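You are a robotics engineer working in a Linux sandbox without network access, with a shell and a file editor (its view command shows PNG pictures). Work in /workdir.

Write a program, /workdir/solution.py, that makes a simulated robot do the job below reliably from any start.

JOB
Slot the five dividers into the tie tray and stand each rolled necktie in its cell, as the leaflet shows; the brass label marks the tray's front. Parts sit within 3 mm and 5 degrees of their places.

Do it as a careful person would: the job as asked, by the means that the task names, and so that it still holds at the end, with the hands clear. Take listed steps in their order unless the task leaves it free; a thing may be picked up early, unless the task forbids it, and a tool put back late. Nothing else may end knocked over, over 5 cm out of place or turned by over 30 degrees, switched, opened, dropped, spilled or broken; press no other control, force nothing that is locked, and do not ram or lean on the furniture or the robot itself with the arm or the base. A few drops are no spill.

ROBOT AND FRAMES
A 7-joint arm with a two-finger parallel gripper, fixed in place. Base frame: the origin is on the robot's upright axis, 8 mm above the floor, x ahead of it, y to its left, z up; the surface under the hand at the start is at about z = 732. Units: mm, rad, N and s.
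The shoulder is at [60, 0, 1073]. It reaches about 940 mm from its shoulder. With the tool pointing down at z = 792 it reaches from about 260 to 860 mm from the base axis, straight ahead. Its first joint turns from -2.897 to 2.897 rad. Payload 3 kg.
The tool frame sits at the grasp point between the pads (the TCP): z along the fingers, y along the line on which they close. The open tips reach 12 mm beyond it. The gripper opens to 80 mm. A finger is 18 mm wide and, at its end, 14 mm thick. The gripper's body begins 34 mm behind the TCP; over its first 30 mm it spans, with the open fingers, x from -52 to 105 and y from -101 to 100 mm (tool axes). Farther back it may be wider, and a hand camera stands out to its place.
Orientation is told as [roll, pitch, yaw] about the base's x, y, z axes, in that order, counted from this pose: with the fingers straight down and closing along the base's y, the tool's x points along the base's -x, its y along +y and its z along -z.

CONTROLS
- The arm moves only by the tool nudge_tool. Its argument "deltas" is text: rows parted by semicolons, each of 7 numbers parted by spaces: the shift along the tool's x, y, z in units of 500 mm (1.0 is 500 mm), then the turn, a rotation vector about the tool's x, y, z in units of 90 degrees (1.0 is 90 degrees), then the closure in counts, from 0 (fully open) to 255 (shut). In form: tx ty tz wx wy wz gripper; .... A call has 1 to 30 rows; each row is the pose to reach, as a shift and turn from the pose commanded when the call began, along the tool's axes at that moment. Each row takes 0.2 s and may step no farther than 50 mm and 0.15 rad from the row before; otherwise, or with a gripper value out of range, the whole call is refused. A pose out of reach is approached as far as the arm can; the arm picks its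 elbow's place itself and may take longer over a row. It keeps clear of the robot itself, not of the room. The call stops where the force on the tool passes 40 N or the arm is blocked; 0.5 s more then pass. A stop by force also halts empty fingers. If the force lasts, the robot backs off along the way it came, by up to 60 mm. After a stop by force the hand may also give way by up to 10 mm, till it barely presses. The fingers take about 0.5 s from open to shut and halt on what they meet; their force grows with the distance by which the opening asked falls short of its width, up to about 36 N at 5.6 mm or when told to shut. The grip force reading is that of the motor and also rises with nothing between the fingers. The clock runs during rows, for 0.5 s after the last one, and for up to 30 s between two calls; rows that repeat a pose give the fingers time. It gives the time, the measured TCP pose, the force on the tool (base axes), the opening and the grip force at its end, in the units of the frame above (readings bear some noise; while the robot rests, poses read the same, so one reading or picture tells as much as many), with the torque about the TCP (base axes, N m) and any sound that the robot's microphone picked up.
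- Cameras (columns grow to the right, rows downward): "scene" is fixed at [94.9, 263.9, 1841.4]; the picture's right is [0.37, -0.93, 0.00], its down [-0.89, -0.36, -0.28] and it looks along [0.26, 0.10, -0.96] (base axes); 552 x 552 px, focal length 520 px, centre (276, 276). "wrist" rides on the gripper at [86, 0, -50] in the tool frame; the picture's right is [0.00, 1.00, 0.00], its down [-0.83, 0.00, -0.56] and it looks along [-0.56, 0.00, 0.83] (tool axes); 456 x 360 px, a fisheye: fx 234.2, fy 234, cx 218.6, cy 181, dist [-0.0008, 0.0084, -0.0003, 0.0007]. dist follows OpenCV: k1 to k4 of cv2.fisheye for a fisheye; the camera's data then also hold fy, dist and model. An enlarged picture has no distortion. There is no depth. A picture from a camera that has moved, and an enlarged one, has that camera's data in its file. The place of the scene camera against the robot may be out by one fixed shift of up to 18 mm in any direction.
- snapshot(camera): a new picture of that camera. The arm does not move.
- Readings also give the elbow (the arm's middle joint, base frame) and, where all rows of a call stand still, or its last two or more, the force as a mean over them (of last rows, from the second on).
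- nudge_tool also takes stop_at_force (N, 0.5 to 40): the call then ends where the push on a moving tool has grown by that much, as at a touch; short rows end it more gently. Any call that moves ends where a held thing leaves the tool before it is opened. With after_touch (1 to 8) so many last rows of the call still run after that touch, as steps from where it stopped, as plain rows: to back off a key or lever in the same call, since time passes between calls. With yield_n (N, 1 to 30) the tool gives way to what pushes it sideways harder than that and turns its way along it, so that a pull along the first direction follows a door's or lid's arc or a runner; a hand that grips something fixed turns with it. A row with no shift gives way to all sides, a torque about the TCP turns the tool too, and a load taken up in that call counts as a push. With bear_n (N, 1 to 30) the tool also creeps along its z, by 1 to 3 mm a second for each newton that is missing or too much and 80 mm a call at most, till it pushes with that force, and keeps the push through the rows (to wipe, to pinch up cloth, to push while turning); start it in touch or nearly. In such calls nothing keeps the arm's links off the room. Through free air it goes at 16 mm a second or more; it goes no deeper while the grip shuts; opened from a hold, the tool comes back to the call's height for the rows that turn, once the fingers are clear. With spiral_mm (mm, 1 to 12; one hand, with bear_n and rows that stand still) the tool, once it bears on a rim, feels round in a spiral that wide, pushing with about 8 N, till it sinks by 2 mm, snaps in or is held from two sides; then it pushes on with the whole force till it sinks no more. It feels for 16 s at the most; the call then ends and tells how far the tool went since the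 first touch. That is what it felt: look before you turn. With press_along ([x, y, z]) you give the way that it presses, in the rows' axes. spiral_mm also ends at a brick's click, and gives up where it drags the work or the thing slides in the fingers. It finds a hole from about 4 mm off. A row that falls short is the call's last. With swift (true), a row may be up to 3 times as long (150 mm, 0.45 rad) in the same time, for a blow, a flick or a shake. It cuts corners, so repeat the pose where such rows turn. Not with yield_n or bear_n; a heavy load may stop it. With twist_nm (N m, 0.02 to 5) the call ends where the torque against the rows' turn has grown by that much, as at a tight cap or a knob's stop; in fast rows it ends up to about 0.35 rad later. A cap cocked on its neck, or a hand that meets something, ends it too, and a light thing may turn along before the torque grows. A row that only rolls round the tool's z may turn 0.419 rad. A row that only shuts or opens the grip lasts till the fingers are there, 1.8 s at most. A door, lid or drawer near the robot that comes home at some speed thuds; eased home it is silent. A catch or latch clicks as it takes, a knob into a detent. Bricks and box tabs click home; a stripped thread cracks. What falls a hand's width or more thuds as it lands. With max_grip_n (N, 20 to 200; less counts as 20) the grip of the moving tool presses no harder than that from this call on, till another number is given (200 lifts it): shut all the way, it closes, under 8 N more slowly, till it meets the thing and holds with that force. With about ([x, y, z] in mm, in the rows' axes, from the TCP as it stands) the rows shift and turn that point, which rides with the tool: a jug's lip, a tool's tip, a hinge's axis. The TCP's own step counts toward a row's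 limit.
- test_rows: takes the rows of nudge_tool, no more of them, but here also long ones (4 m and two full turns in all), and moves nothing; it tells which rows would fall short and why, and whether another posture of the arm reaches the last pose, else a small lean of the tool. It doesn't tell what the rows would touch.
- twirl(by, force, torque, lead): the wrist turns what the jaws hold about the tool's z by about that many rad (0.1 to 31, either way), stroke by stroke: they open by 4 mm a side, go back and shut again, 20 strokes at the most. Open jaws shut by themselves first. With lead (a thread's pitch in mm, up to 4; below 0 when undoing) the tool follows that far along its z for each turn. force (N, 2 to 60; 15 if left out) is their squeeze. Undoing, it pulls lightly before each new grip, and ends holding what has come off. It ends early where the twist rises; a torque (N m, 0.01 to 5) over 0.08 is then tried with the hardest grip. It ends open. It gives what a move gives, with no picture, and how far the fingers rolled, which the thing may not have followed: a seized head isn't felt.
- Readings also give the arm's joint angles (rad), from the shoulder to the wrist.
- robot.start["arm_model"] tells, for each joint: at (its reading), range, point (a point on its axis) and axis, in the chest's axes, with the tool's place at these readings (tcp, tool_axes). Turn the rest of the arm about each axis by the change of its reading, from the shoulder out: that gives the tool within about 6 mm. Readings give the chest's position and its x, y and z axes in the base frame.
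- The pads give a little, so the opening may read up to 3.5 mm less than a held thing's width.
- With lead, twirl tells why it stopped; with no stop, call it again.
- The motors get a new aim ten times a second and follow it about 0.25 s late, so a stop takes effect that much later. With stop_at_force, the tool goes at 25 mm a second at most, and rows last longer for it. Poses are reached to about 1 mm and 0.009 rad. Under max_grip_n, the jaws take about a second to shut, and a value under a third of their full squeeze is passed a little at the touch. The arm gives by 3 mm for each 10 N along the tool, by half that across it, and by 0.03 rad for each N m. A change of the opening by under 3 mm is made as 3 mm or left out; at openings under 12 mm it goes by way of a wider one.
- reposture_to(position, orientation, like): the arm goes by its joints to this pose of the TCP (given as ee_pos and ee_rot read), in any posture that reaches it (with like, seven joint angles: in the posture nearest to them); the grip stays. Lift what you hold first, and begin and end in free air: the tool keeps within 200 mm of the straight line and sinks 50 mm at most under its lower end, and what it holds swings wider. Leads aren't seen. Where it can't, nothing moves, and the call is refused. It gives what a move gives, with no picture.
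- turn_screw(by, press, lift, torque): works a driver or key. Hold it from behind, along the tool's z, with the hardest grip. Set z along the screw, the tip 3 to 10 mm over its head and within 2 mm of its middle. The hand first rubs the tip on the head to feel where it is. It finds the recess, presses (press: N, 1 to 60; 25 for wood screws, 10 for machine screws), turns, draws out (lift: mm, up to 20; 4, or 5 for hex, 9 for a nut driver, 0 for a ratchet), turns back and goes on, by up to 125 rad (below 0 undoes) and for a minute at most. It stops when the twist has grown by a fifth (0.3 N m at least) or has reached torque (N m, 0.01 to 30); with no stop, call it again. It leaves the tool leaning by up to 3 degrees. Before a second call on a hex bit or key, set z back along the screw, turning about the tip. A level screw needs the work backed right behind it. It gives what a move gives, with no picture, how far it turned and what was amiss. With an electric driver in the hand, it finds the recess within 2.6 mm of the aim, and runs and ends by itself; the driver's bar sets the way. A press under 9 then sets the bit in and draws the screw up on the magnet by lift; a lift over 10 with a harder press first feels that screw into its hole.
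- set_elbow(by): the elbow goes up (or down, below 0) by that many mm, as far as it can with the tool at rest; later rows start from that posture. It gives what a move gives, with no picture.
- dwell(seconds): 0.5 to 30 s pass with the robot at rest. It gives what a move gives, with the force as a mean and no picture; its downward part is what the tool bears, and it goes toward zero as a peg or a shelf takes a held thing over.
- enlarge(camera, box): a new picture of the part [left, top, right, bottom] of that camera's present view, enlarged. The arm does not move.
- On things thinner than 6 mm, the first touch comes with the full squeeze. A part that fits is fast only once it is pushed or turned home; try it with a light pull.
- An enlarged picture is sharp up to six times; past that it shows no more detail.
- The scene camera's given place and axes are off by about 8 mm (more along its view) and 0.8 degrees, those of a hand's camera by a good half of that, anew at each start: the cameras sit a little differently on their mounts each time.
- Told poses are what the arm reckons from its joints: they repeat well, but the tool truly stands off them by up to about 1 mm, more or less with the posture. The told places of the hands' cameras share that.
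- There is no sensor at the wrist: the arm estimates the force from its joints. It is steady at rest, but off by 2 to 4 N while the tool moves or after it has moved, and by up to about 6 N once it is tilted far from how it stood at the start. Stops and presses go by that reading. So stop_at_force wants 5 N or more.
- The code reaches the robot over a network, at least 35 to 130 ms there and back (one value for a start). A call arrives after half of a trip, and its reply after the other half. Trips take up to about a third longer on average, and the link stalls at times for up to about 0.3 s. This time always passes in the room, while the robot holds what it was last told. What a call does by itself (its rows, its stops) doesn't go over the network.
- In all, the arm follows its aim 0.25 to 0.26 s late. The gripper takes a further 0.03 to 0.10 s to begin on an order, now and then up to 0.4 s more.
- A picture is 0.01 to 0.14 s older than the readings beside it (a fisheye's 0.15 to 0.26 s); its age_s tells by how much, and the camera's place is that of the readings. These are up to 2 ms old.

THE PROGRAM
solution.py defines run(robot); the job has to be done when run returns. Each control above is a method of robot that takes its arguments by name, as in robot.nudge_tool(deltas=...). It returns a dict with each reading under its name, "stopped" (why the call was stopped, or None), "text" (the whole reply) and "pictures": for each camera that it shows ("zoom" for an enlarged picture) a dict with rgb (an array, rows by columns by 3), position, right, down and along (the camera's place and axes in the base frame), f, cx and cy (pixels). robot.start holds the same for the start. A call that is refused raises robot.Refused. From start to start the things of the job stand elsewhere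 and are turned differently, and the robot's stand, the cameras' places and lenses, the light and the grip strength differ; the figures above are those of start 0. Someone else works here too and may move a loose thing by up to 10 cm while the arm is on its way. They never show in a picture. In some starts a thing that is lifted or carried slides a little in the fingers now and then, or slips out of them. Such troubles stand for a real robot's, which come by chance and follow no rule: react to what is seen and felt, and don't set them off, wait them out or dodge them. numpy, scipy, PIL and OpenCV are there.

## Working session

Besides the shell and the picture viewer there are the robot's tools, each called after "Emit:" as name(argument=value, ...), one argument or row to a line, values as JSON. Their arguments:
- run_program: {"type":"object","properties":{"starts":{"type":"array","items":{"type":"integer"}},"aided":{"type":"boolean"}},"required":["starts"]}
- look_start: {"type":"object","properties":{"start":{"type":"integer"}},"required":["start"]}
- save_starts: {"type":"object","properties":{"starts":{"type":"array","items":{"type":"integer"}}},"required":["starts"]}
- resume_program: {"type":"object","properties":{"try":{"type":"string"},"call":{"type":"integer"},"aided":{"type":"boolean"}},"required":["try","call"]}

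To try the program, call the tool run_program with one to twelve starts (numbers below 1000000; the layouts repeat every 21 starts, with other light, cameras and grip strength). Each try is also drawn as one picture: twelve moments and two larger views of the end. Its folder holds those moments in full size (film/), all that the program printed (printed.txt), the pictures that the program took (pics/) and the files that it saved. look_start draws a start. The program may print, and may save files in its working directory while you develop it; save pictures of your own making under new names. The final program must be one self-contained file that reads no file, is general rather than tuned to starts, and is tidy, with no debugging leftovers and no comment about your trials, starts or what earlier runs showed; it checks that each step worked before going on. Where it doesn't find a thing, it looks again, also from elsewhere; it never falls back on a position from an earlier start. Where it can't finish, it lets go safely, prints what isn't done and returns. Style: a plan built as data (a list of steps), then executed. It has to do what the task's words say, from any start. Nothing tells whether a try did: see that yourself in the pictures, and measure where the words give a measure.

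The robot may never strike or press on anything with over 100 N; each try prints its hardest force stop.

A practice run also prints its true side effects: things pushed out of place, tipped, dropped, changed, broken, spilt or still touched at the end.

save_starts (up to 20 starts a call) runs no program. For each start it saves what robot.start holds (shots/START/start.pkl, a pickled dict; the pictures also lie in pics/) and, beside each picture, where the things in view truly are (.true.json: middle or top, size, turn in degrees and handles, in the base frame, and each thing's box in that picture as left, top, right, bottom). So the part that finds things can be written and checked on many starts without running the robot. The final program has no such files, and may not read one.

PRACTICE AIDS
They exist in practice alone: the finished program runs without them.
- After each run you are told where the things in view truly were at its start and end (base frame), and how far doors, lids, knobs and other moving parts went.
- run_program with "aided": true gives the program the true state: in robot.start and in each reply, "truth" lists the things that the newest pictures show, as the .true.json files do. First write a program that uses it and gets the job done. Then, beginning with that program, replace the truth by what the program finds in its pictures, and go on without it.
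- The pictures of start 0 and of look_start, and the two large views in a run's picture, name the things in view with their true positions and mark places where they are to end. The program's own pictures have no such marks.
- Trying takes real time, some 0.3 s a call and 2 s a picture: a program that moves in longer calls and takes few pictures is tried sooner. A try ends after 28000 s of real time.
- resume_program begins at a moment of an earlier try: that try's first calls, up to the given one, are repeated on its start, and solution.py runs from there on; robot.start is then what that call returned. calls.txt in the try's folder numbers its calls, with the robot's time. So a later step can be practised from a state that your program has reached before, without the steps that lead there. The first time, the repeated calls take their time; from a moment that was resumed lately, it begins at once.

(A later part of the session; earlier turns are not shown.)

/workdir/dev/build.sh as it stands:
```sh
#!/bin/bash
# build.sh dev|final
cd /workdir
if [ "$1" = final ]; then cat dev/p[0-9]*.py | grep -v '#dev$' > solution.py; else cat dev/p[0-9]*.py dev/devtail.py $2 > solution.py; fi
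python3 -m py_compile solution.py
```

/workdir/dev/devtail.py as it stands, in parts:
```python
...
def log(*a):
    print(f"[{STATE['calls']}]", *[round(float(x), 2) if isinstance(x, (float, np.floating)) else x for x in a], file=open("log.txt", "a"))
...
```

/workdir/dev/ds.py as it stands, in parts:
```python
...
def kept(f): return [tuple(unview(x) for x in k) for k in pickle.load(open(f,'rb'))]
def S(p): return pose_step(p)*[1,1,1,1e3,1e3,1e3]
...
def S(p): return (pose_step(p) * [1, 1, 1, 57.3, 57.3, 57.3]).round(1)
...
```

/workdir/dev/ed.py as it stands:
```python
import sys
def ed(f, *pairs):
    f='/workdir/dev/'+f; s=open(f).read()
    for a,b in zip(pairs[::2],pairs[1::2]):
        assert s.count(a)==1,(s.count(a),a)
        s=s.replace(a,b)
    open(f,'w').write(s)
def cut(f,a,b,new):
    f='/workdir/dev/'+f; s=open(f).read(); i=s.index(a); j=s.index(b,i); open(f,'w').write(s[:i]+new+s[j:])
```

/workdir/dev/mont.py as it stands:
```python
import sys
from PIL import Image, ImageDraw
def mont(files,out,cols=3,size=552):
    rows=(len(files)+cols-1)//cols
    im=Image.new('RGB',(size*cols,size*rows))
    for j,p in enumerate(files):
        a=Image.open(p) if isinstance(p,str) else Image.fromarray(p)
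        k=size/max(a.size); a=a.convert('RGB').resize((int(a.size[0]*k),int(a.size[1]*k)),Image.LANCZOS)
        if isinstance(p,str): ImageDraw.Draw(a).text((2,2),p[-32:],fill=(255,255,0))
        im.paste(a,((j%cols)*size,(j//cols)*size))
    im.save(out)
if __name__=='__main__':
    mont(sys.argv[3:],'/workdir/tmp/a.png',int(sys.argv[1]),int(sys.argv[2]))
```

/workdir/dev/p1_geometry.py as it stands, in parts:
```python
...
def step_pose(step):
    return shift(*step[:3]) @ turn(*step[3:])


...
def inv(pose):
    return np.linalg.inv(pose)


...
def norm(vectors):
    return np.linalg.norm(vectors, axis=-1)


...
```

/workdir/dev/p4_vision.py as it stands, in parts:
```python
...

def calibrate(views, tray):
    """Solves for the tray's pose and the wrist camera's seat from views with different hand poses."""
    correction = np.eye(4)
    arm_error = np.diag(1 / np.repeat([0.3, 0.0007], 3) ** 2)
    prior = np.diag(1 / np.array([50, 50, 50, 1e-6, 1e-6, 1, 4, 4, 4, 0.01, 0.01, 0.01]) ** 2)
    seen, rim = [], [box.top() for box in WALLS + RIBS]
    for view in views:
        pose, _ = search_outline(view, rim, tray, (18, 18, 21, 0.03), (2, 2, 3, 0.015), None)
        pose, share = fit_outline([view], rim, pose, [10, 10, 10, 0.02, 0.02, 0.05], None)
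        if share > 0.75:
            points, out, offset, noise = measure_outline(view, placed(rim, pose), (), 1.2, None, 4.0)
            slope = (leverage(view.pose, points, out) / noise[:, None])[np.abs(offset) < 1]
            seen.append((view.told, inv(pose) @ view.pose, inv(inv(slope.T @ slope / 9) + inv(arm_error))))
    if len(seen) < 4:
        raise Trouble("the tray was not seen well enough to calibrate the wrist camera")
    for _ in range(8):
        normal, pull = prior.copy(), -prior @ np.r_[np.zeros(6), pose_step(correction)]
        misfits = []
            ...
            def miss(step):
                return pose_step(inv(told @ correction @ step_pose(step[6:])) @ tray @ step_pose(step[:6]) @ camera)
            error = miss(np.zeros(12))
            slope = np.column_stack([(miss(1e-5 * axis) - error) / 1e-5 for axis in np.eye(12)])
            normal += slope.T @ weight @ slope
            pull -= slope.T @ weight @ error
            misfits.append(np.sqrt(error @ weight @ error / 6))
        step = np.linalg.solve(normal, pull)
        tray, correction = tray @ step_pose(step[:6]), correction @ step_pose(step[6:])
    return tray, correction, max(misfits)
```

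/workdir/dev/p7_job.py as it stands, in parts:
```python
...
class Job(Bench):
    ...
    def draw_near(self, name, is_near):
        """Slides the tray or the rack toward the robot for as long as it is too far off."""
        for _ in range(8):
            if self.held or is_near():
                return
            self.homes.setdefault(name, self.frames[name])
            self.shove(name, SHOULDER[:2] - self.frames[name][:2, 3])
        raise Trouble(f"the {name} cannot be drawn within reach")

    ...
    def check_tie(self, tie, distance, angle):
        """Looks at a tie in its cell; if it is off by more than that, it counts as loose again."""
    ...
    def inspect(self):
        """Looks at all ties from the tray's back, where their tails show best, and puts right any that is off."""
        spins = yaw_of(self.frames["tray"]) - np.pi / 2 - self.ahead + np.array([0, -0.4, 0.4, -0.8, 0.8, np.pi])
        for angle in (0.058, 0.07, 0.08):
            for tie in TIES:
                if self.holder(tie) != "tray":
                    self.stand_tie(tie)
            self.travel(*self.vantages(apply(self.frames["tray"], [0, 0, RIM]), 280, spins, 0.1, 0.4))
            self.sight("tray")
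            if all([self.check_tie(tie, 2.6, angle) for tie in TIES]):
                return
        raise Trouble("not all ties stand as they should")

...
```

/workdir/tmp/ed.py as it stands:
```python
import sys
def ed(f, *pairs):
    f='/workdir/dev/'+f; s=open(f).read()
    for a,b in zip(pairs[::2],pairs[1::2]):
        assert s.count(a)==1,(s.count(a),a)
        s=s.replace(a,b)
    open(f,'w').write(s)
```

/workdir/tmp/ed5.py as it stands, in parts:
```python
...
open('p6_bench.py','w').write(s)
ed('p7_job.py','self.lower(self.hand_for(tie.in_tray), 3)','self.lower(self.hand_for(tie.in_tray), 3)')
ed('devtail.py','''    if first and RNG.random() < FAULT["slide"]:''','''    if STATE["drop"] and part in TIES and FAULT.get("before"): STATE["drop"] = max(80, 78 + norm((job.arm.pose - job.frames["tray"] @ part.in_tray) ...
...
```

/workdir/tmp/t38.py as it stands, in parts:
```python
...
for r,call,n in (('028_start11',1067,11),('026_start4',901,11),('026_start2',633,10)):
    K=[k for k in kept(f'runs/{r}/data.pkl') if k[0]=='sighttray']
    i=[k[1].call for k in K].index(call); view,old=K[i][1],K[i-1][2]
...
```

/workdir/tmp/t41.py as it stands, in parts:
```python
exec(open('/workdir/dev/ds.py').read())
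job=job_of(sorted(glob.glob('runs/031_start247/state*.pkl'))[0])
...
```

```bash
cd /workdir && for s in 239 11; do echo "-- $s"; awk '/== check the filled/{f=1} f' runs/031_start$s/log.txt | grep -E "  tie|SEAT|sight" | sed -E 's/ +/ /g' | cut -c1-90 | paste - - | head -14; done; echo; awk '/== stand the grey/{f=1} /== stand the brown/{f=0} f' runs/031_start239/log.txt | sed -E 's/ +/ /g' | cut -c1-120;  awk '/== stand the blue/{f=1} /== stand the purple/{f=0} f' runs/031_start247/log.txt | sed -E 's/ +/ /g' | cut -c1-120; sed -n '60,174p' dev/p5_things.py
```

```text
-- 239
[564] sight tray 0.95 0.97 [ 1.3 0.9 0. 0. -0. -0.2] ERR[-0.7 -0.6 -1.3] 0.5 tilt 0	[565] tie 0.82 1.0 -0.04 ERR[-0.8 -1.3 -1.3] -0.2 tilt 0
[565] SEAT [ 0.1 0.1 0. 0. -0. -1.7] True	[566] tie 0.78 1.0 -0.0 ERR[-0.7 -0.5 -1.3] -0.6 tilt 0
[566] SEAT [-0.7 0.7 -0. -0. -0. 0.9] True	[567] tie 0.79 1.0 0.03 ERR[-0.1 -0.2 -1.3] -0.8 tilt 0
[567] SEAT [ 0. 0.9 -0. -0. 0. 0.6] True	[568] tie 0.77 0.99 0.05 ERR[-0.4 -0.2 -1.3] -0.4 tilt 0
[568] SEAT [ 0. 0.1 0. 0. -0. 0.1] True	[569] tie 0.8 1.0 -0.06 ERR[-0.5 -1.2 -1.3] 0.3 tilt 0
[569] SEAT [ 0.5 0.3 0. 0. -0. 1.8] True	[570] tie 0.81 1.0 -0.0 ERR[-0.3 -0.7 -1.3] -0.3 tilt 0
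[570] SEAT [ 0.1 1.1 0. 0. -0. 1.2] True	[571] tie 0.83 1.0 0.01 ERR[-0.1 -0.8 -1.3] -0.1 tilt 0
[571] SEAT [1.2 0.9 0. 0. 0. 0.3] True	[572] tie 0.76 1.0 0.06 ERR[ 0.1 0. -1.3] -0.3 tilt 0
[572] SEAT [ 0.4 0.6 0. 0. -0. 0.2] True	[573] tie 0.78 1.0 -0.01 ERR[ 0.2 -2. -1.3] 1.4 tilt 0
[573] SEAT [ 1.9 2.1 0. 0. -0. 0.9] True	[574] tie 0.75 1.0 -0.02 ERR[-0.1 -1.2 -1.3] 1.4 tilt 0
[574] SEAT [ 0.1 1.3 0. 0. -0. -3.2] True	[575] tie 0.75 1.0 0.03 -
[575] SEAT [-0.1 0.7 0. 0. -0. 1.1] True	[578] tie 0.82 0.99 -0.06 ERR[-1.6 -0.9 -1.3] 0.2 tilt 0
[588] sight tray 0.87 0.85 [-1.3 0.4 0. 0. 0. 0.2] ERR[-0.2 0.6 -1.3] 0.7 tilt 0	[594] sight tray 0.9 0.87 [ 0.2 -0.2 0. 0. -0. 0. ] ERR[-0.5 0.4 -1.3] 0.8 tilt 0
[595] tie 0.81 1.0 -0.05 ERR[-1.2 -0.6 -1.3] -0.7 tilt 0	[595] SEAT [ 0.2 0.8 -0. 0. -0. -1.5] False
-- 11
[518] sight tray 0.97 0.99 [-0.6 -0.4 -0. 0. 0. 0. ] ERR[ 0.5 -0.8 -0.8] 0.1 tilt 0	[519] tie 0.78 1.0 0.06 ERR[ 0.3 0.1 -0.8] 0.8 tilt 0
[519] SEAT [-0.4 0.7 0. -0. -0. 1.6] True	[520] tie 0.83 1.0 0.08 ERR[ 0.2 -0.5 -0.8] -0.2 tilt 0
[520] SEAT [ 1. 0.4 -0. 0. 0. -0.3] True	[521] tie 0.8 1.0 0.09 ERR[-0.5 -0.3 -0.8] 0.6 tilt 0
[521] SEAT [ 0.6 0.7 -0. 0. -0. -1.5] True	[522] tie 0.8 1.0 0.05 ERR[-0.5 -0.5 -0.8] 0.1 tilt 0
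[522] SEAT [ 0.2 0.1 -0. 0. -0. 0.9] True	[523] tie 0.78 1.0 0.05 ERR[-0.5 0.2 -0.8] 0.9 tilt 0
[523] SEAT [-0.2 -1.4 -0. 0. -0. 0.8] True	[524] tie 0.78 1.0 0.09 ERR[-0.7 -0.9 -0.8] 0.7 tilt 0
[524] SEAT [-0.3 -0.3 -0. -0. 0. -0.4] True	[525] tie 0.81 0.98 0.03 ERR[-0.8 -0.3 -0.8] 0.3 tilt 0
[525] SEAT [-0.2 -0.3 -0. 0. -0. -0.8] True	[526] tie 0.78 1.0 0.1 ERR[ 0. -0.5 -0.8] 0.8 tilt 0
[526] SEAT [ 0.1 -0.1 -0. 0. -0. 0.7] True	[527] tie 0.73 1.0 0.09 ERR[-0.1 -0.2 -0.8] 2.1 tilt 0
[527] SEAT [ 1.2 0.8 -0. 0. -0. 1.9] True	[528] tie 0.7 1.0 0.05 ERR[-0.8 -0.2 -0.8] 1.4 tilt 0
[528] SEAT [ 0.4 -0.4 0. 0. -0. -3.7] True	[529] tie 0.71 1.0 0.05 -
[529] SEAT [ 0.7 -0. -0. 0. -0. 0.7] True	[532] tie 0.82 0.99 0.0 ERR[-0.4 -0.5 -0.8] 1.2 tilt 0
[542] sight tray 0.88 0.9 [ 0.5 -0.1 -0. 0. -0. 0. ] ERR[ 0.9 -0.5 -0.8] 0.2 tilt 0	[548] sight tray 0.88 0.9 [ 0. -0.2 -0. 0. -0. 0. ] ERR[ 1. -0.5 -0.8] 0.2 tilt 0
[549] tie 0.84 1.0 0.01 ERR[ 0.4 -0.6 -0.8] 0.7 tilt 0	[549] SEAT [ 0.3 0.1 -0. 0. -0. 0.6] False

[520] == stand the grey tie in its cell
[520] style (0, 0, 12) 2
[520] style (0, 0, 12) 2
[523] tie 0.75 0.99 None ERR[-1.3 0.8 -1.3] 4.5 tilt 0
[524] style (0, 0, 12) 2
[529] held grey tie 49.9 ERR[-1.1 0.4 -1.3] 4.4 tilt 0
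[533] sight tray 0.89 0.86 [ 0.2 -0.7 0. 0. -0. 0. ] ERR[-1. 0.1 -1.3] 0.7 tilt 0
[534] slid? 0.98
[539] sight tray 0.89 0.91 [-0.2 -0.1 0. 0. -0. -0.1] ERR[-1.1 0.3 -1.3] 0.7 tilt 0
[540] tie 0.78 1.0 -0.09 ERR[-2. -0.6 -1.3] 0.0 tilt 0
[540] SEAT [ 0.4 -0.1 0. 0. -0. -4.6] False
[350] == stand the blue tie in its cell
[350] style (0, 0, 12) 2
[350] style (0, 0, 12) 2
[353] tie 0.82 0.97 0.05 ERR[-0.7 -0.2 -0.4] 5.5 tilt 0
[355] no tie at [ 516.46 -370.62 807.63] 0.22 0.51
[355] style (0, 0, 12) 2
[360] held blue tie 49.9 ERR[-0.7 -0.3 -0.4] 5.4 tilt 0
[364] sight tray 0.93 0.95 [-0.3 -0.3 0. 0. 0. 0. ] ERR[-0.3 0.3 -0.4] 0.4 tilt 0
[365] slid? 0.9
[370] sight tray 0.94 0.95 [-0.1 0.4 -0. 0. 0. 0. ] ERR[ 0.1 0.1 -0.4] 0.4 tilt 0
[371] tie 0.81 0.98 -0.04 ERR[-0.4 0.1 -0.4] -1.5 tilt 0
[371] SEAT [-0.3 0.6 -0. 0. 0. -6.9] False

def tie_ends(pose):
    """Frames on a tie's top and bottom, with z outward."""
    return pose, pose @ shift(z=-TIE_HEIGHT) @ turn(x=np.pi)


def seam_radius(angle):
    return 0.55 + PITCH * angle / (2 * np.pi)


def spiral_wave():
    """A wave whose crests follow the seam of a tie's top."""
    grid = square_grid(18, 0.75)
    radius = norm(grid)
    wave = np.exp(2j * np.pi * (radius - seam_radius(np.arctan2(grid[..., 1], grid[..., 0]))) / PITCH)
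    return (wave * (radius > 3) * (radius < 18.5)).astype(np.complex64)


WAVE = spiral_wave()


def shade_of(rgb):
    return np.log(rgb.max(-1) - 0.3 * rgb.min(-1) + 8).astype(np.float32)


def detail_of(view, frame, half):
    colours, valid, points = view.flatten(frame, half, 0.75)
    shade = shade_of(colours)
    return blur(np.clip(shade - blur(shade, 2.7), -0.15, 0.08) * valid, 1.0), points


def tie_has_slid(before, after, top):
    """Compares two pictures of a held tie's top (in the tool frame)."""
    one, other = (unit(detail_of(view, view.tool @ top, 14)[0].ravel()) for view in (before, after))
    log("  slid?", one @ other)  #dev
    return one @ other < 0.3


def search_spiral(view, frame, span):
    """The end of a tie that matches best in the xy plane of a frame, with the tie's own axes, and the correlation."""
    def correlate(image, pattern):
        return cv2.matchTemplate(image, np.ascontiguousarray(pattern), cv2.TM_CCORR)

    detail, points = detail_of(view, frame, span + 18)
    power = (np.maximum(correlate(detail ** 2, np.abs(WAVE)), 0) + 0.02) * np.abs(WAVE).sum() / 2
    echoes = [1j * correlate(detail, wave.imag) - correlate(detail, wave.real) for wave in (WAVE, WAVE[::-1])] / np.sqrt(power)
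    best = mirrored, row, column = np.unravel_index(np.abs(echoes).argmax(), echoes.shape)
    middle = points[row + len(WAVE) // 2, column + len(WAVE) // 2]
    return shift(*middle - frame[:3, 3]) @ frame @ turn(x=np.pi * mirrored) @ turn(z=np.angle(echoes[best])), abs(echoes[best])


def top_colour(view, top):
    colours, valid, points = view.flatten(top, 18, 1.0)
    radius = norm(points - top[:3, 3])
    return np.median(colours[(radius > 8) & (radius < 18)], axis=0)


def seam_points(angles, beyond=0.0):
    radii = seam_radius(angles) + beyond
    return np.stack([radii * np.cos(angles), radii * np.sin(angles), 0 * radii], -1)


def measure_seam(view, top, reach):
    """How far outward the seam is seen from where a tie top would have it."""
    angles = np.linspace(2.2 * np.pi, 6.9 * np.pi, 100)
    points = apply(top, seam_points(angles))
    along = unit(apply(top, seam_points(angles + 0.01)) - points)
    out = np.cross(along, top[:3, 2])
    offsets = np.linspace(-reach, reach, 49)
    probes = points[:, None] + offsets[:, None] * out[:, None]
    colours = np.mean([view.sample(view.project(probes + side * along[:, None])) for side in (-0.4, 0, 0.4)], axis=0)
    dips = ndimage.gaussian_filter1d(shade_of(colours), 4, axis=1, order=2, mode="nearest", truncate=8)
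    pixel = 1 / norm(view.project(points + out) - view.project(points))
    across = np.cross(along, points - view.eye)
    found = points, across / (across * out).sum(1, keepdims=True), offsets[dips.argmax(1)], np.hypot(0.3 * pixel, 0.08)
    return [part[view.shows(points)] for part in found]


def measure_tail(view, top):
    """The angle by which the tail's end lies ahead of where a tie top would have it, or None."""
    angles = np.linspace(-0.24, 0.24, 65)
    probes = apply(top, seam_points(7 * np.pi + angles, np.linspace(1.5, 3.9, 9)[:, None]))
    change = norm(ndimage.gaussian_filter1d(logs(view.sample(view.project(probes)).mean(0)), 1.5, axis=0, order=1))
    edges = ((change > max(0.022, 4 * np.median(change[:30]), 0.3 * change.max()))
             & (change == ndimage.maximum_filter1d(change, 9)))
    rounding = 0.019 * np.sign(apply(inv(top), view.eye)[1])
    return angles[edges.argmax()] - rounding if edges.any() and view.shows(probes[:, 20:45]).all() else None


def fit_spiral(views, end, freedom):
    """Refines the frame on a tie's end; also gives the share of the seam that fits."""
    return fit_pose(lambda guess, reach: [measure_seam(view, guess, reach) for view in views], end, freedom, [2.5, 2, 1.5, 1.5])


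def tie_behind(end, eye):
    """The pose of the tie whose end is seen from there."""
    return end @ shift(z=TIE_HEIGHT * (apply(inv(end), eye)[2] < 0))


def spot_ties(view, level, others=()):
    """Points on a level where the picture shows a dark middle in an even disc."""
    middle = view.on_level(np.full(2, len(view.rgb) / 2), level)
    colours, valid, points = view.flatten(shift(*middle), 360, 1.5)
    image = logs(colours).astype(np.float32)
    radius = norm(square_grid(30, 1.5))
    ring = np.float32((radius > 8) & (radius < 18))
    mean = cv2.filter2D(image, -1, ring / ring.sum())
    spread = np.sqrt(np.maximum(cv2.filter2D(blur(image, 1) ** 2, -1, ring / ring.sum()) - mean ** 2, 0).mean(2))
    shade = shade_of(colours)
    dip = cv2.erode(blur(shade, 1.2), np.uint8((radius > 9) & (radius < 17))) - blur(shade, 1.2)
    scores = np.where(valid, dip - spread, -1)
    found = [points[row, column] for row, column in peaks(scores, 27, 25) if scores[row, column] > 0.08]
    return [point for point in found if view.shows(point[None], others)[0]]
```

```bash
cd /workdir && awk '/== stand the teal/{f=1} /== stand the blue/{f=0} f' runs/031_start11/log.txt | sed -E 's/ +/ /g' | cut -c1-120; cat > tmp/seat.py <<'E'
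import re,glob,sys,numpy as np
np.set_printoptions(precision=2,suppress=True,linewidth=200)
num=lambda s:[float(x) for x in s.split()]
A=[];B=[];E=[]
for f in sorted(sum([glob.glob(f'/workdir/runs/{p}_*/log.txt') for p in sys.argv[1:]],[])):
    t=open(f).read()
    if '== check the filled' not in t: continue
    pre,post=t.split('== check the filled')
    first=[num(re.findall(r'SEAT \[(.*?)\]',s)[-1]) for s in pre.split('== stand')[1:]]
    sec=[num(x) for x in re.findall(r'SEAT \[(.*?)\]',post)[:11]]
    err=[num(x) for x in re.findall(r'  tie .*ERR\[(.*?)\]',post)[:10]]
    if len(sec)==11 and len(err)==10: A.append(first);B.append(sec);E.append(err)
A,B,E=map(np.array,(A,B,E)); print(len(A))
for n,X in (('first',A),('final',B),('diff',B-A)):
    r=np.linalg.norm(X[...,:2],axis=-1); print(n,'mean',X[...,:2].mean((0,1)),'sd',X[...,:2].std((0,1)),'run-mean sd',X[...,:2].mean(1).std(0),'top',np.sort(r.ravel())[-8:])
print('final by cell',B[...,:2].mean(0).T); print('err sd within run',(E-E.mean(1,keepdims=True))[...,:2].std((0,1)))
E
python3 tmp/seat.py 028 029 030 031
```

```text
[356] == stand the teal tie in its cell
[356] style (0, 0, 12) 2
[356] style (0, 0, 12) 2
[359] tie 0.76 1.0 0.0 ERR[-0.6 -0.4 -0.8] 0.0 tilt 0
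[360] style (0, 0, 12) 2
[365] held teal tie 49.1 ERR[-0.7 -0.4 -0.8] -0.1 tilt 0
[369] sight tray 0.94 0.92 [ 0. -0.3 0. -0. 0. 0. ] ERR[ 0.8 -0.6 -0.8] 0.2 tilt 0
[370] slid? 0.78
[375] sight tray 0.94 0.95 [-0. 0.1 -0. 0. 0. 0. ] ERR[ 0.7 -0.6 -0.8] 0.2 tilt 0
[376] tie 0.76 1.0 0.05 ERR[-0.4 0.6 -0.8] 1.2 tilt 0
[376] SEAT [-0.1 -1. -0. 0. -0. 1. ] True
21
first mean [ 0.03 -0.01] sd [0.44 0.45] run-mean sd [0.22 0.23] top [1.22 1.22 1.24 1.24 1.25 1.34 1.42 1.52]
final mean [-0.    0.45] sd [0.68 0.68] run-mean sd [0.35 0.42] top [1.8  1.8  1.84 2.02 2.02 2.11 2.22 2.83]
diff mean [-0.04  0.46] sd [0.52 0.49] run-mean sd [0.28 0.29] top [1.44 1.48 1.49 1.5  1.61 1.61 1.9  2.33]
final by cell [[ 0.1   0.33 -0.14 -0.35  0.4  -0.11 -0.17 -0.17  0.14  0.06 -0.15]
 [ 0.2   0.32  0.6   0.33  0.57  0.32  0.47  0.6   0.63  0.3   0.58]]
err sd within run [0.39 0.37]
```

```bash
cd /workdir && grep -h calibrate runs/029*/log.txt runs/03*/log.txt | awk '{print $3}' | sort -n | tr '\n' ' '; cat > tmp/t42.py <<'E'
exec(open('/workdir/dev/ds.py').read())
import inspect
src=open('dev/p4_vision.py').read(); src=src[src.index('def calibrate'):]; src=src[:src.index('\n\n')]
exec(src.replace('max(misfits)','np.round(misfits,1)').replace('        if share > 0.75:','        print(round(share,2),S(inv(tray)@pose))\n        if share > 0.75:'))
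for r in ('030_start230','029_start318'):
    K=[k for k in kept(f'runs/{r}/data.pkl') if k[0]=='cal']
    k=K[0]; t,c,m=calibrate(k[2:],k[1]); print(r,S(c),m)
E
python3 tmp/t42.py
```

```text
0.44 0.53 0.56 0.56 0.56 0.59 0.62 0.65 0.65 0.7 0.79 0.79 0.82 0.82 0.84 0.85 0.87 0.96 0.99 1.03 1.09 1.1 1.1 1.11 1.18 1.53 3.36 4.21 1.0 [ 7.9 -5.7  2.  -0.1 -0.6 -0.1]
0.88 [ 1.  -2.6  2.   0.5 -0.4  0.5]
1.0 [ 1.2 -2.   1.9  0.9 -0.3  0.1]
0.99 [-3.3 -9.4  1.7  0.4  0.5  0. ]
0.99 [  3.2 -14.9   2.2  -0.6   0.4   0. ]
1.0 [  3.3 -14.6   2.2  -0.5   0.5  -0.1]
030_start230 [ 3.5 -2.3 -0.2 -0.5  0.6 -0.6] [1.3 4.2 1.  0.8 0.9 1.4]
0.98 [-8.5 -3.9  0.  -0.2 -0.3 -0.4]
0.94 [-0.2  0.   1.8  0.4 -0.2  0.1]
0.99 [-2.   0.4 -2.2  0.2 -0.2 -0.1]
0.98 [-4.   7.7  0.3  0.4  0.4  0. ]
1.0 [-11.8   5.7  -0.1  -0.2   0.4   0. ]
0.98 [-12.7   5.5   1.6  -0.1   0.2   0.1]
029_start318 [ 3.1 -3.5 -5.   0.2 -0.2 -0.3] [3.4 0.8 1.2 1.3 1.3 1.2]
```

```bash
cd /workdir && python3 - <<'E'
import sys; sys.path.insert(0,'dev')
from ed import *
ed('p4_vision.py','''    for _ in range(8):
        normal, pull = prior.copy()''','''    for count in range(10):
        normal, pull = prior.copy()''','''correction @ step_pose(step[6:])
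    return tray''','''correction @ step_pose(step[6:])
        if count == 4 and max(misfits) > 2 and len(seen) > 4:
            del seen[np.argmax(misfits)]
    return tray''')
ed('p7_job.py','(0.058, 0.07, 0.08)','(0.054, 0.07, 0.08)','self.check_tie(tie, 2.6, angle)','self.check_tie(tie, 2.5, angle)')
E
python3 tmp/t42.py | grep start; dev/build.sh dev
```

```text
Traceback (most recent call last):
  File "/workdir/tmp/t42.py", line 7, in <module>
    k=K[0]; t,c,m=calibrate(k[2:],k[1]); print(r,S(c),m)
                  ~~~~~~~~~^^^^^^^^^^^^
  File "<string>", line 30, in calibrate
ValueError: The truth value of an array with more than one element is ambiguous. Use a.any() or a.all()
```

Emit:
run_program(
  starts=[251,249,16,209],
  aided=true,
)

```text
start 251: the program ran to its end; ended at 862 s after 599 calls; force stops 0; side effects: none; picture: runs/032_start251/film.png
truly, at the start (base frame, mm): tie tray middle [429.0, 459.0, 755.0], turned -148.0 degrees; long divider middle [302.0, 788.0, 758.0], turned -29.0 degrees; long divider middle [325.0, 830.0, 758.0], turned -29.0 degrees; short divider middle [233.0, 662.0, 758.0], turned -29.0 degrees; short divider middle [256.0, 704.0, 758.0], turned -29.0 degrees; short divider middle [279.0, 746.0, 758.0], turned -29.0 degrees; rolled necktie middle [656.0, 262.0, 766.0], turned 39.0 degrees; rolled necktie middle [646.0, -11.0, 766.0], turned 175.0 degrees; rolled necktie middle [832.0, 438.0, 766.0], turned -7.0 degrees; rolled necktie middle [469.0, 214.0, 766.0], turned 153.0 degrees; rolled necktie middle [594.0, 193.0, 766.0], turned -19.0 degrees; rolled necktie middle [609.0, 94.0, 766.0], turned 98.0 degrees; rolled necktie middle [543.0, 284.0, 766.0], turned -20.0 degrees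; rolled necktie middle [712.0, 52.0, 766.0], turned 69.0 degrees; rolled necktie middle [517.0, 136.0, 766.0], turned -27.0 degrees; rolled necktie middle [801.0, 118.0, 766.0], turned -38.0 degrees
truly, at the end (base frame, mm): tie tray middle [426.0, 449.0, 755.0], turned -147.0 degrees; long divider middle [444.0, 420.0, 758.0], turned -147.0 degrees; long divider middle [408.0, 477.0, 758.0], turned -147.0 degrees; short divider middle [369.0, 412.0, 758.0], turned -57.0 degrees; short divider middle [426.0, 448.0, 758.0], turned -57.0 degrees; short divider middle [483.0, 485.0, 758.0], turned -57.0 degrees; rolled necktie middle [548.0, 446.0, 772.0], turned -144.0 degrees; rolled necktie middle [493.0, 410.0, 772.0], turned -147.0 degrees; rolled necktie middle [434.0, 373.0, 772.0], turned -150.0 degrees; rolled necktie middle [377.0, 336.0, 772.0], turned -146.0 degrees; rolled necktie middle [512.0, 503.0, 772.0], turned -147.0 degrees; rolled necktie middle [455.0, 468.0, 772.0], turned -147.0 degrees; rolled necktie middle [398.0, 430.0, 772.0], turned -147.0 degrees; rolled necktie middle [340.0, 395.0, 772.0], turned -147.0 degrees; rolled necktie middle [476.0, 560.0, 772.0], turned -146.0 degrees; rolled necktie middle [418.0, 524.0, 772.0], turned -145.0 degrees
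Done.
worst dividers [1.1 0.  0. ] ties [2.6 3.  0. ]

start 249: the program ran to its end; ended at 841 s after 584 calls; force stops 0; side effects: none; picture: runs/032_start249/film.png
truly, at the start (base frame, mm): tie tray middle [468.0, 470.0, 754.0], turned -52.0 degrees; long divider middle [313.0, 768.0, 757.0], turned -32.0 degrees; long divider middle [339.0, 808.0, 757.0], turned -32.0 degrees; short divider middle [236.0, 646.0, 757.0], turned -32.0 degrees; short divider middle [262.0, 687.0, 757.0], turned -32.0 degrees; short divider middle [287.0, 727.0, 757.0], turned -32.0 degrees; rolled necktie middle [690.0, 238.0, 765.0], turned -49.0 degrees; rolled necktie middle [696.0, 8.0, 765.0], turned 61.0 degrees; rolled necktie middle [853.0, 336.0, 765.0], turned -17.0 degrees; rolled necktie middle [521.0, 149.0, 765.0], turned -118.0 degrees; rolled necktie middle [631.0, 160.0, 765.0], turned -29.0 degrees; rolled necktie middle [894.0, 241.0, 765.0], turned 138.0 degrees; rolled necktie middle [593.0, 78.0, 765.0], turned 99.0 degrees; rolled necktie middle [640.0, 522.0, 765.0], turned -74.0 degrees; rolled necktie middle [362.0, 278.0, 765.0], turned -86.0 degrees; rolled necktie middle [620.0, 313.0, 765.0], turned -143.0 degrees
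truly, at the end (base frame, mm): tie tray middle [467.0, 462.0, 754.0], turned -52.0 degrees; long divider middle [495.0, 484.0, 757.0], turned -52.0 degrees; long divider middle [441.0, 442.0, 757.0], turned -52.0 degrees; short divider middle [510.0, 409.0, 757.0], turned -142.0 degrees; short divider middle [468.0, 463.0, 757.0], turned -142.0 degrees; short divider middle [426.0, 517.0, 757.0], turned -142.0 degrees; rolled necktie middle [459.0, 585.0, 771.0], turned -51.0 degrees; rolled necktie middle [500.0, 531.0, 771.0], turned -53.0 degrees; rolled necktie middle [543.0, 478.0, 771.0], turned -52.0 degrees; rolled necktie middle [585.0, 424.0, 771.0], turned -51.0 degrees; rolled necktie middle [406.0, 543.0, 771.0], turned -51.0 degrees; rolled necktie middle [447.0, 489.0, 771.0], turned -52.0 degrees; rolled necktie middle [487.0, 436.0, 771.0], turned -52.0 degrees; rolled necktie middle [531.0, 383.0, 771.0], turned -51.0 degrees; rolled necktie middle [351.0, 502.0, 771.0], turned -51.0 degrees; rolled necktie middle [393.0, 448.0, 771.0], turned -52.0 degrees
Done.
worst dividers [0.8 0.  0. ] ties [1.7 1.  0. ]

start 16: the program ran to its end; ended at 796 s after 572 calls; force stops 0; side effects: none; picture: runs/032_start16/film.png
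truly, at the start (base frame, mm): tie tray middle [605.0, -108.0, 767.0], turned -130.0 degrees; long divider middle [895.0, 57.0, 770.0], turned -148.0 degrees; long divider middle [920.0, 16.0, 770.0], turned -148.0 degrees; short divider middle [819.0, 179.0, 770.0], turned -148.0 degrees; short divider middle [844.0, 138.0, 770.0], turned -148.0 degrees; short divider middle [869.0, 98.0, 770.0], turned -148.0 degrees; rolled necktie middle [493.0, -399.0, 778.0], turned 10.0 degrees; rolled necktie middle [229.0, -400.0, 778.0], turned 38.0 degrees; rolled necktie middle [718.0, -216.0, 778.0], turned -52.0 degrees; rolled necktie middle [533.0, -307.0, 778.0], turned 20.0 degrees; rolled necktie middle [367.0, -178.0, 778.0], turned -147.0 degrees; rolled necktie middle [380.0, -517.0, 778.0], turned -128.0 degrees; rolled necktie middle [429.0, -227.0, 778.0], turned -125.0 degrees; rolled necktie middle [653.0, -307.0, 778.0], turned -157.0 degrees; rolled necktie middle [365.0, -377.0, 778.0], turned 109.0 degrees; rolled necktie middle [655.0, -546.0, 778.0], turned 159.0 degrees
truly, at the end (base frame, mm): tie tray middle [599.0, -105.0, 767.0], turned -130.0 degrees; long divider middle [626.0, -127.0, 770.0], turned -130.0 degrees; long divider middle [574.0, -84.0, 770.0], turned -130.0 degrees; short divider middle [557.0, -158.0, 770.0], turned 141.0 degrees; short divider middle [600.0, -106.0, 770.0], turned 140.0 degrees; short divider middle [643.0, -53.0, 770.0], turned 140.0 degrees; rolled necktie middle [718.0, -71.0, 784.0], turned -130.0 degrees; rolled necktie middle [674.0, -121.0, 784.0], turned -129.0 degrees; rolled necktie middle [631.0, -175.0, 784.0], turned -130.0 degrees; rolled necktie middle [588.0, -226.0, 784.0], turned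 -130.0 degrees; rolled necktie middle [667.0, -28.0, 784.0], turned -127.0 degrees; rolled necktie middle [623.0, -78.0, 784.0], turned -130.0 degrees; rolled necktie middle [579.0, -132.0, 784.0], turned -129.0 degrees; rolled necktie middle [535.0, -184.0, 784.0], turned -128.0 degrees; rolled necktie middle [615.0, 17.0, 784.0], turned -129.0 degrees; rolled necktie middle [570.0, -37.0, 784.0], turned -129.0 degrees
stand the grey tie in its cell: the grey tie has slipped out of the fingers
Done.
worst dividers [1. 1. 0.] ties [2.3 3.  0. ]

start 209: the program ran to its end; ended at 1024 s after 794 calls; force stops 0; side effects: none; picture: runs/032_start209/film.png
truly, at the start (base frame, mm): tie tray middle [429.0, 459.0, 763.0], turned -148.0 degrees; long divider middle [302.0, 788.0, 766.0], turned -29.0 degrees; long divider middle [325.0, 830.0, 766.0], turned -29.0 degrees; short divider middle [233.0, 662.0, 766.0], turned -29.0 degrees; short divider middle [256.0, 704.0, 766.0], turned -29.0 degrees; short divider middle [279.0, 746.0, 766.0], turned -29.0 degrees; rolled necktie middle [656.0, 262.0, 774.0], turned 39.0 degrees; rolled necktie middle [646.0, -11.0, 774.0], turned 175.0 degrees; rolled necktie middle [832.0, 438.0, 774.0], turned -7.0 degrees; rolled necktie middle [469.0, 214.0, 774.0], turned 153.0 degrees; rolled necktie middle [594.0, 193.0, 774.0], turned -19.0 degrees; rolled necktie middle [609.0, 94.0, 774.0], turned 98.0 degrees; rolled necktie middle [543.0, 284.0, 774.0], turned -20.0 degrees; rolled necktie middle [712.0, 52.0, 774.0], turned 69.0 degrees; rolled necktie middle [517.0, 136.0, 774.0], turned -27.0 degrees; rolled necktie middle [801.0, 118.0, 774.0], turned -38.0 degrees
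truly, at the end (base frame, mm): tie tray middle [426.0, 449.0, 763.0], turned -148.0 degrees; long divider middle [444.0, 420.0, 766.0], turned -148.0 degrees; long divider middle [409.0, 477.0, 766.0], turned -148.0 degrees; short divider middle [369.0, 413.0, 766.0], turned -58.0 degrees; short divider middle [427.0, 449.0, 766.0], turned -58.0 degrees; short divider middle [485.0, 485.0, 766.0], turned -58.0 degrees; rolled necktie middle [549.0, 445.0, 780.0], turned -148.0 degrees; rolled necktie middle [493.0, 409.0, 780.0], turned -147.0 degrees; rolled necktie middle [434.0, 373.0, 780.0], turned -148.0 degrees; rolled necktie middle [377.0, 338.0, 780.0], turned -147.0 degrees; rolled necktie middle [514.0, 503.0, 780.0], turned -148.0 degrees; rolled necktie middle [456.0, 467.0, 780.0], turned -148.0 degrees; rolled necktie middle [398.0, 431.0, 780.0], turned -148.0 degrees; rolled necktie middle [340.0, 395.0, 780.0], turned -149.0 degrees; rolled necktie middle [478.0, 560.0, 780.0], turned -148.0 degrees; rolled necktie middle [419.0, 524.0, 780.0], turned -147.0 degrees
stand the red tie in its cell: the red tie has slipped out of the fingers
stand the yellow tie in its cell: the hand was stopped (stopped in row 11: the held thing left the tool; the 
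stand the green tie in its cell: the green tie has slipped out of the fingers
stand the green tie in its cell: the green tie has slipped out of the fingers
stand the white tie in its cell: the white tie has slipped out of the fingers
Done.
worst dividers [1.1 0.  0. ] ties [1.8 1.  0. ]
```

```bash
cd /workdir; for s in 251 249; do grep -E "shove|sight rack|== (slot|put)|any grip" runs/032_start$s/log.txt | sed -E 's/ +/ /g' | cut -c1-90 | grep -v -E "sight rack .*\[ ?-?[01]\.[0-9]? -?[01]\.[0-9]? "; done; tail -1 runs/032_start209/log.txt
```

```text
[55] == slot in the back long divider
[58] shove rack [ 20.9 20.6 37.9 -127.3 127.3 0. ] [30. 30. 30. 30. 30.]
[66] sight rack 0.47 0.72 [ 1.8 -24.7 0. -0. -0. -1.2] -
[67] any grip 4 [ 24.3 0. 26. 180. -0. 0. ] [10.]
[67] any grip 4 [ 24.3 0. 26. 180. -0. 0. ] [10.]
[115] == slot in the front long divider
[118] shove rack [ -4.5 20.5 37.9 127.3 -127.3 -0. ] [30. 30. 30. 30. 30.]
[126] sight rack 0.43 0.62 [ 0.5 -24.7 0. -0. -0. 0. ] -
[127] shove rack [ -4.7 20.4 37.9 -127.3 127.3 0. ] [30. 30. 24.52 30. 20.48]
[135] sight rack 0.43 0.64 [ 0.7 -25. 0. 0. -0. 0. ] -
[136] any grip 4 [ 24.3 0. 26. 180. -0. 0. ] [15.]
[136] any grip 4 [ 24.3 0. 26. 180. -0. 0. ] [15.]
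[183] == slot in the left short divider
[215] == slot in the middle short divider
[246] == put the rack back if it was drawn near
[246] shove rack [ 0.3 -117. 37.9 -127.3 127.3 -0. ] [30. 30. 30. 30. 30.]
[254] sight rack 0.4 0.59 [-1.1 27.8 -0. -0. -0. 0.5] -
[255] sight rack 0.52 0.59 [ 2.4 0.5 0. -0. 0. -0.4] -
[255] shove rack [ 0.9 -117. 37.9 127.3 -127.3 -0. ] [30. 30. 30. 30. 30.]
[263] sight rack 0.44 0.64 [ 0.6 25.1 0. -0. 0. 0.1] -
[264] shove rack [ 1.7 -116.9 37.9 -127.3 127.3 0. ] [30. 30. 30. 30. 30.]
[272] sight rack 0.45 0.68 [ 0.9 25.3 0. -0. 0. 0.1] -
[273] == slot in the right short divider
[54] == slot in the back long divider
[57] any grip 4 [121.5 0. 26. 180. -0. 0. ] [10.]
[57] any grip 4 [121.5 0. 26. 180. -0. 0. ] [10.]
[105] == slot in the front long divider
[108] shove rack [ -4.8 20.4 37.9 127.3 -127.3 0. ] [25.47 30. 16. 30. 10.27]
[116] sight rack 0.47 0.79 [ 0.1 -24.3 -0. 0. -0. -0.3] -
[117] shove rack [ -5. 20.3 37.9 -127.3 127.3 0. ] [17.12 29.14 7.73 30. 2.1 ]
[125] sight rack 0.44 0.74 [ -0.4 -24.9 -0. 0. 0. -0.2] -
[126] any grip 4 [121.5 0. 26. 180. -0. 0. ] [20.]
[126] any grip 4 [121.5 0. 26. 180. -0. 0. ] [20.]
[173] == slot in the left short divider
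[204] == slot in the middle short divider
[235] == put the rack back if it was drawn near
[235] shove rack [ -0.1 -117. 37.9 127.3 -127.3 0. ] [30. 30. 30. 23.2 30. ]
[243] sight rack 0.48 0.69 [ 0.6 26.7 -0. 0. -0. -0.4] -
[244] shove rack [ 0.6 -117. 37.9 -127.3 127.3 0. ] [30. 30. 30. 30. 30.]
[252] sight rack 0.48 0.68 [-0.5 27.3 0. 0. 0. -0.1] -
[253] == slot in the right short divider
[793] real 798.35 cpu 75.47 MB 231 {'test_rows': (96, 13), 'nudge_tool': (361, 520), 'enlarge': (331, 184), 'set_elbow': (5, 5)}
```

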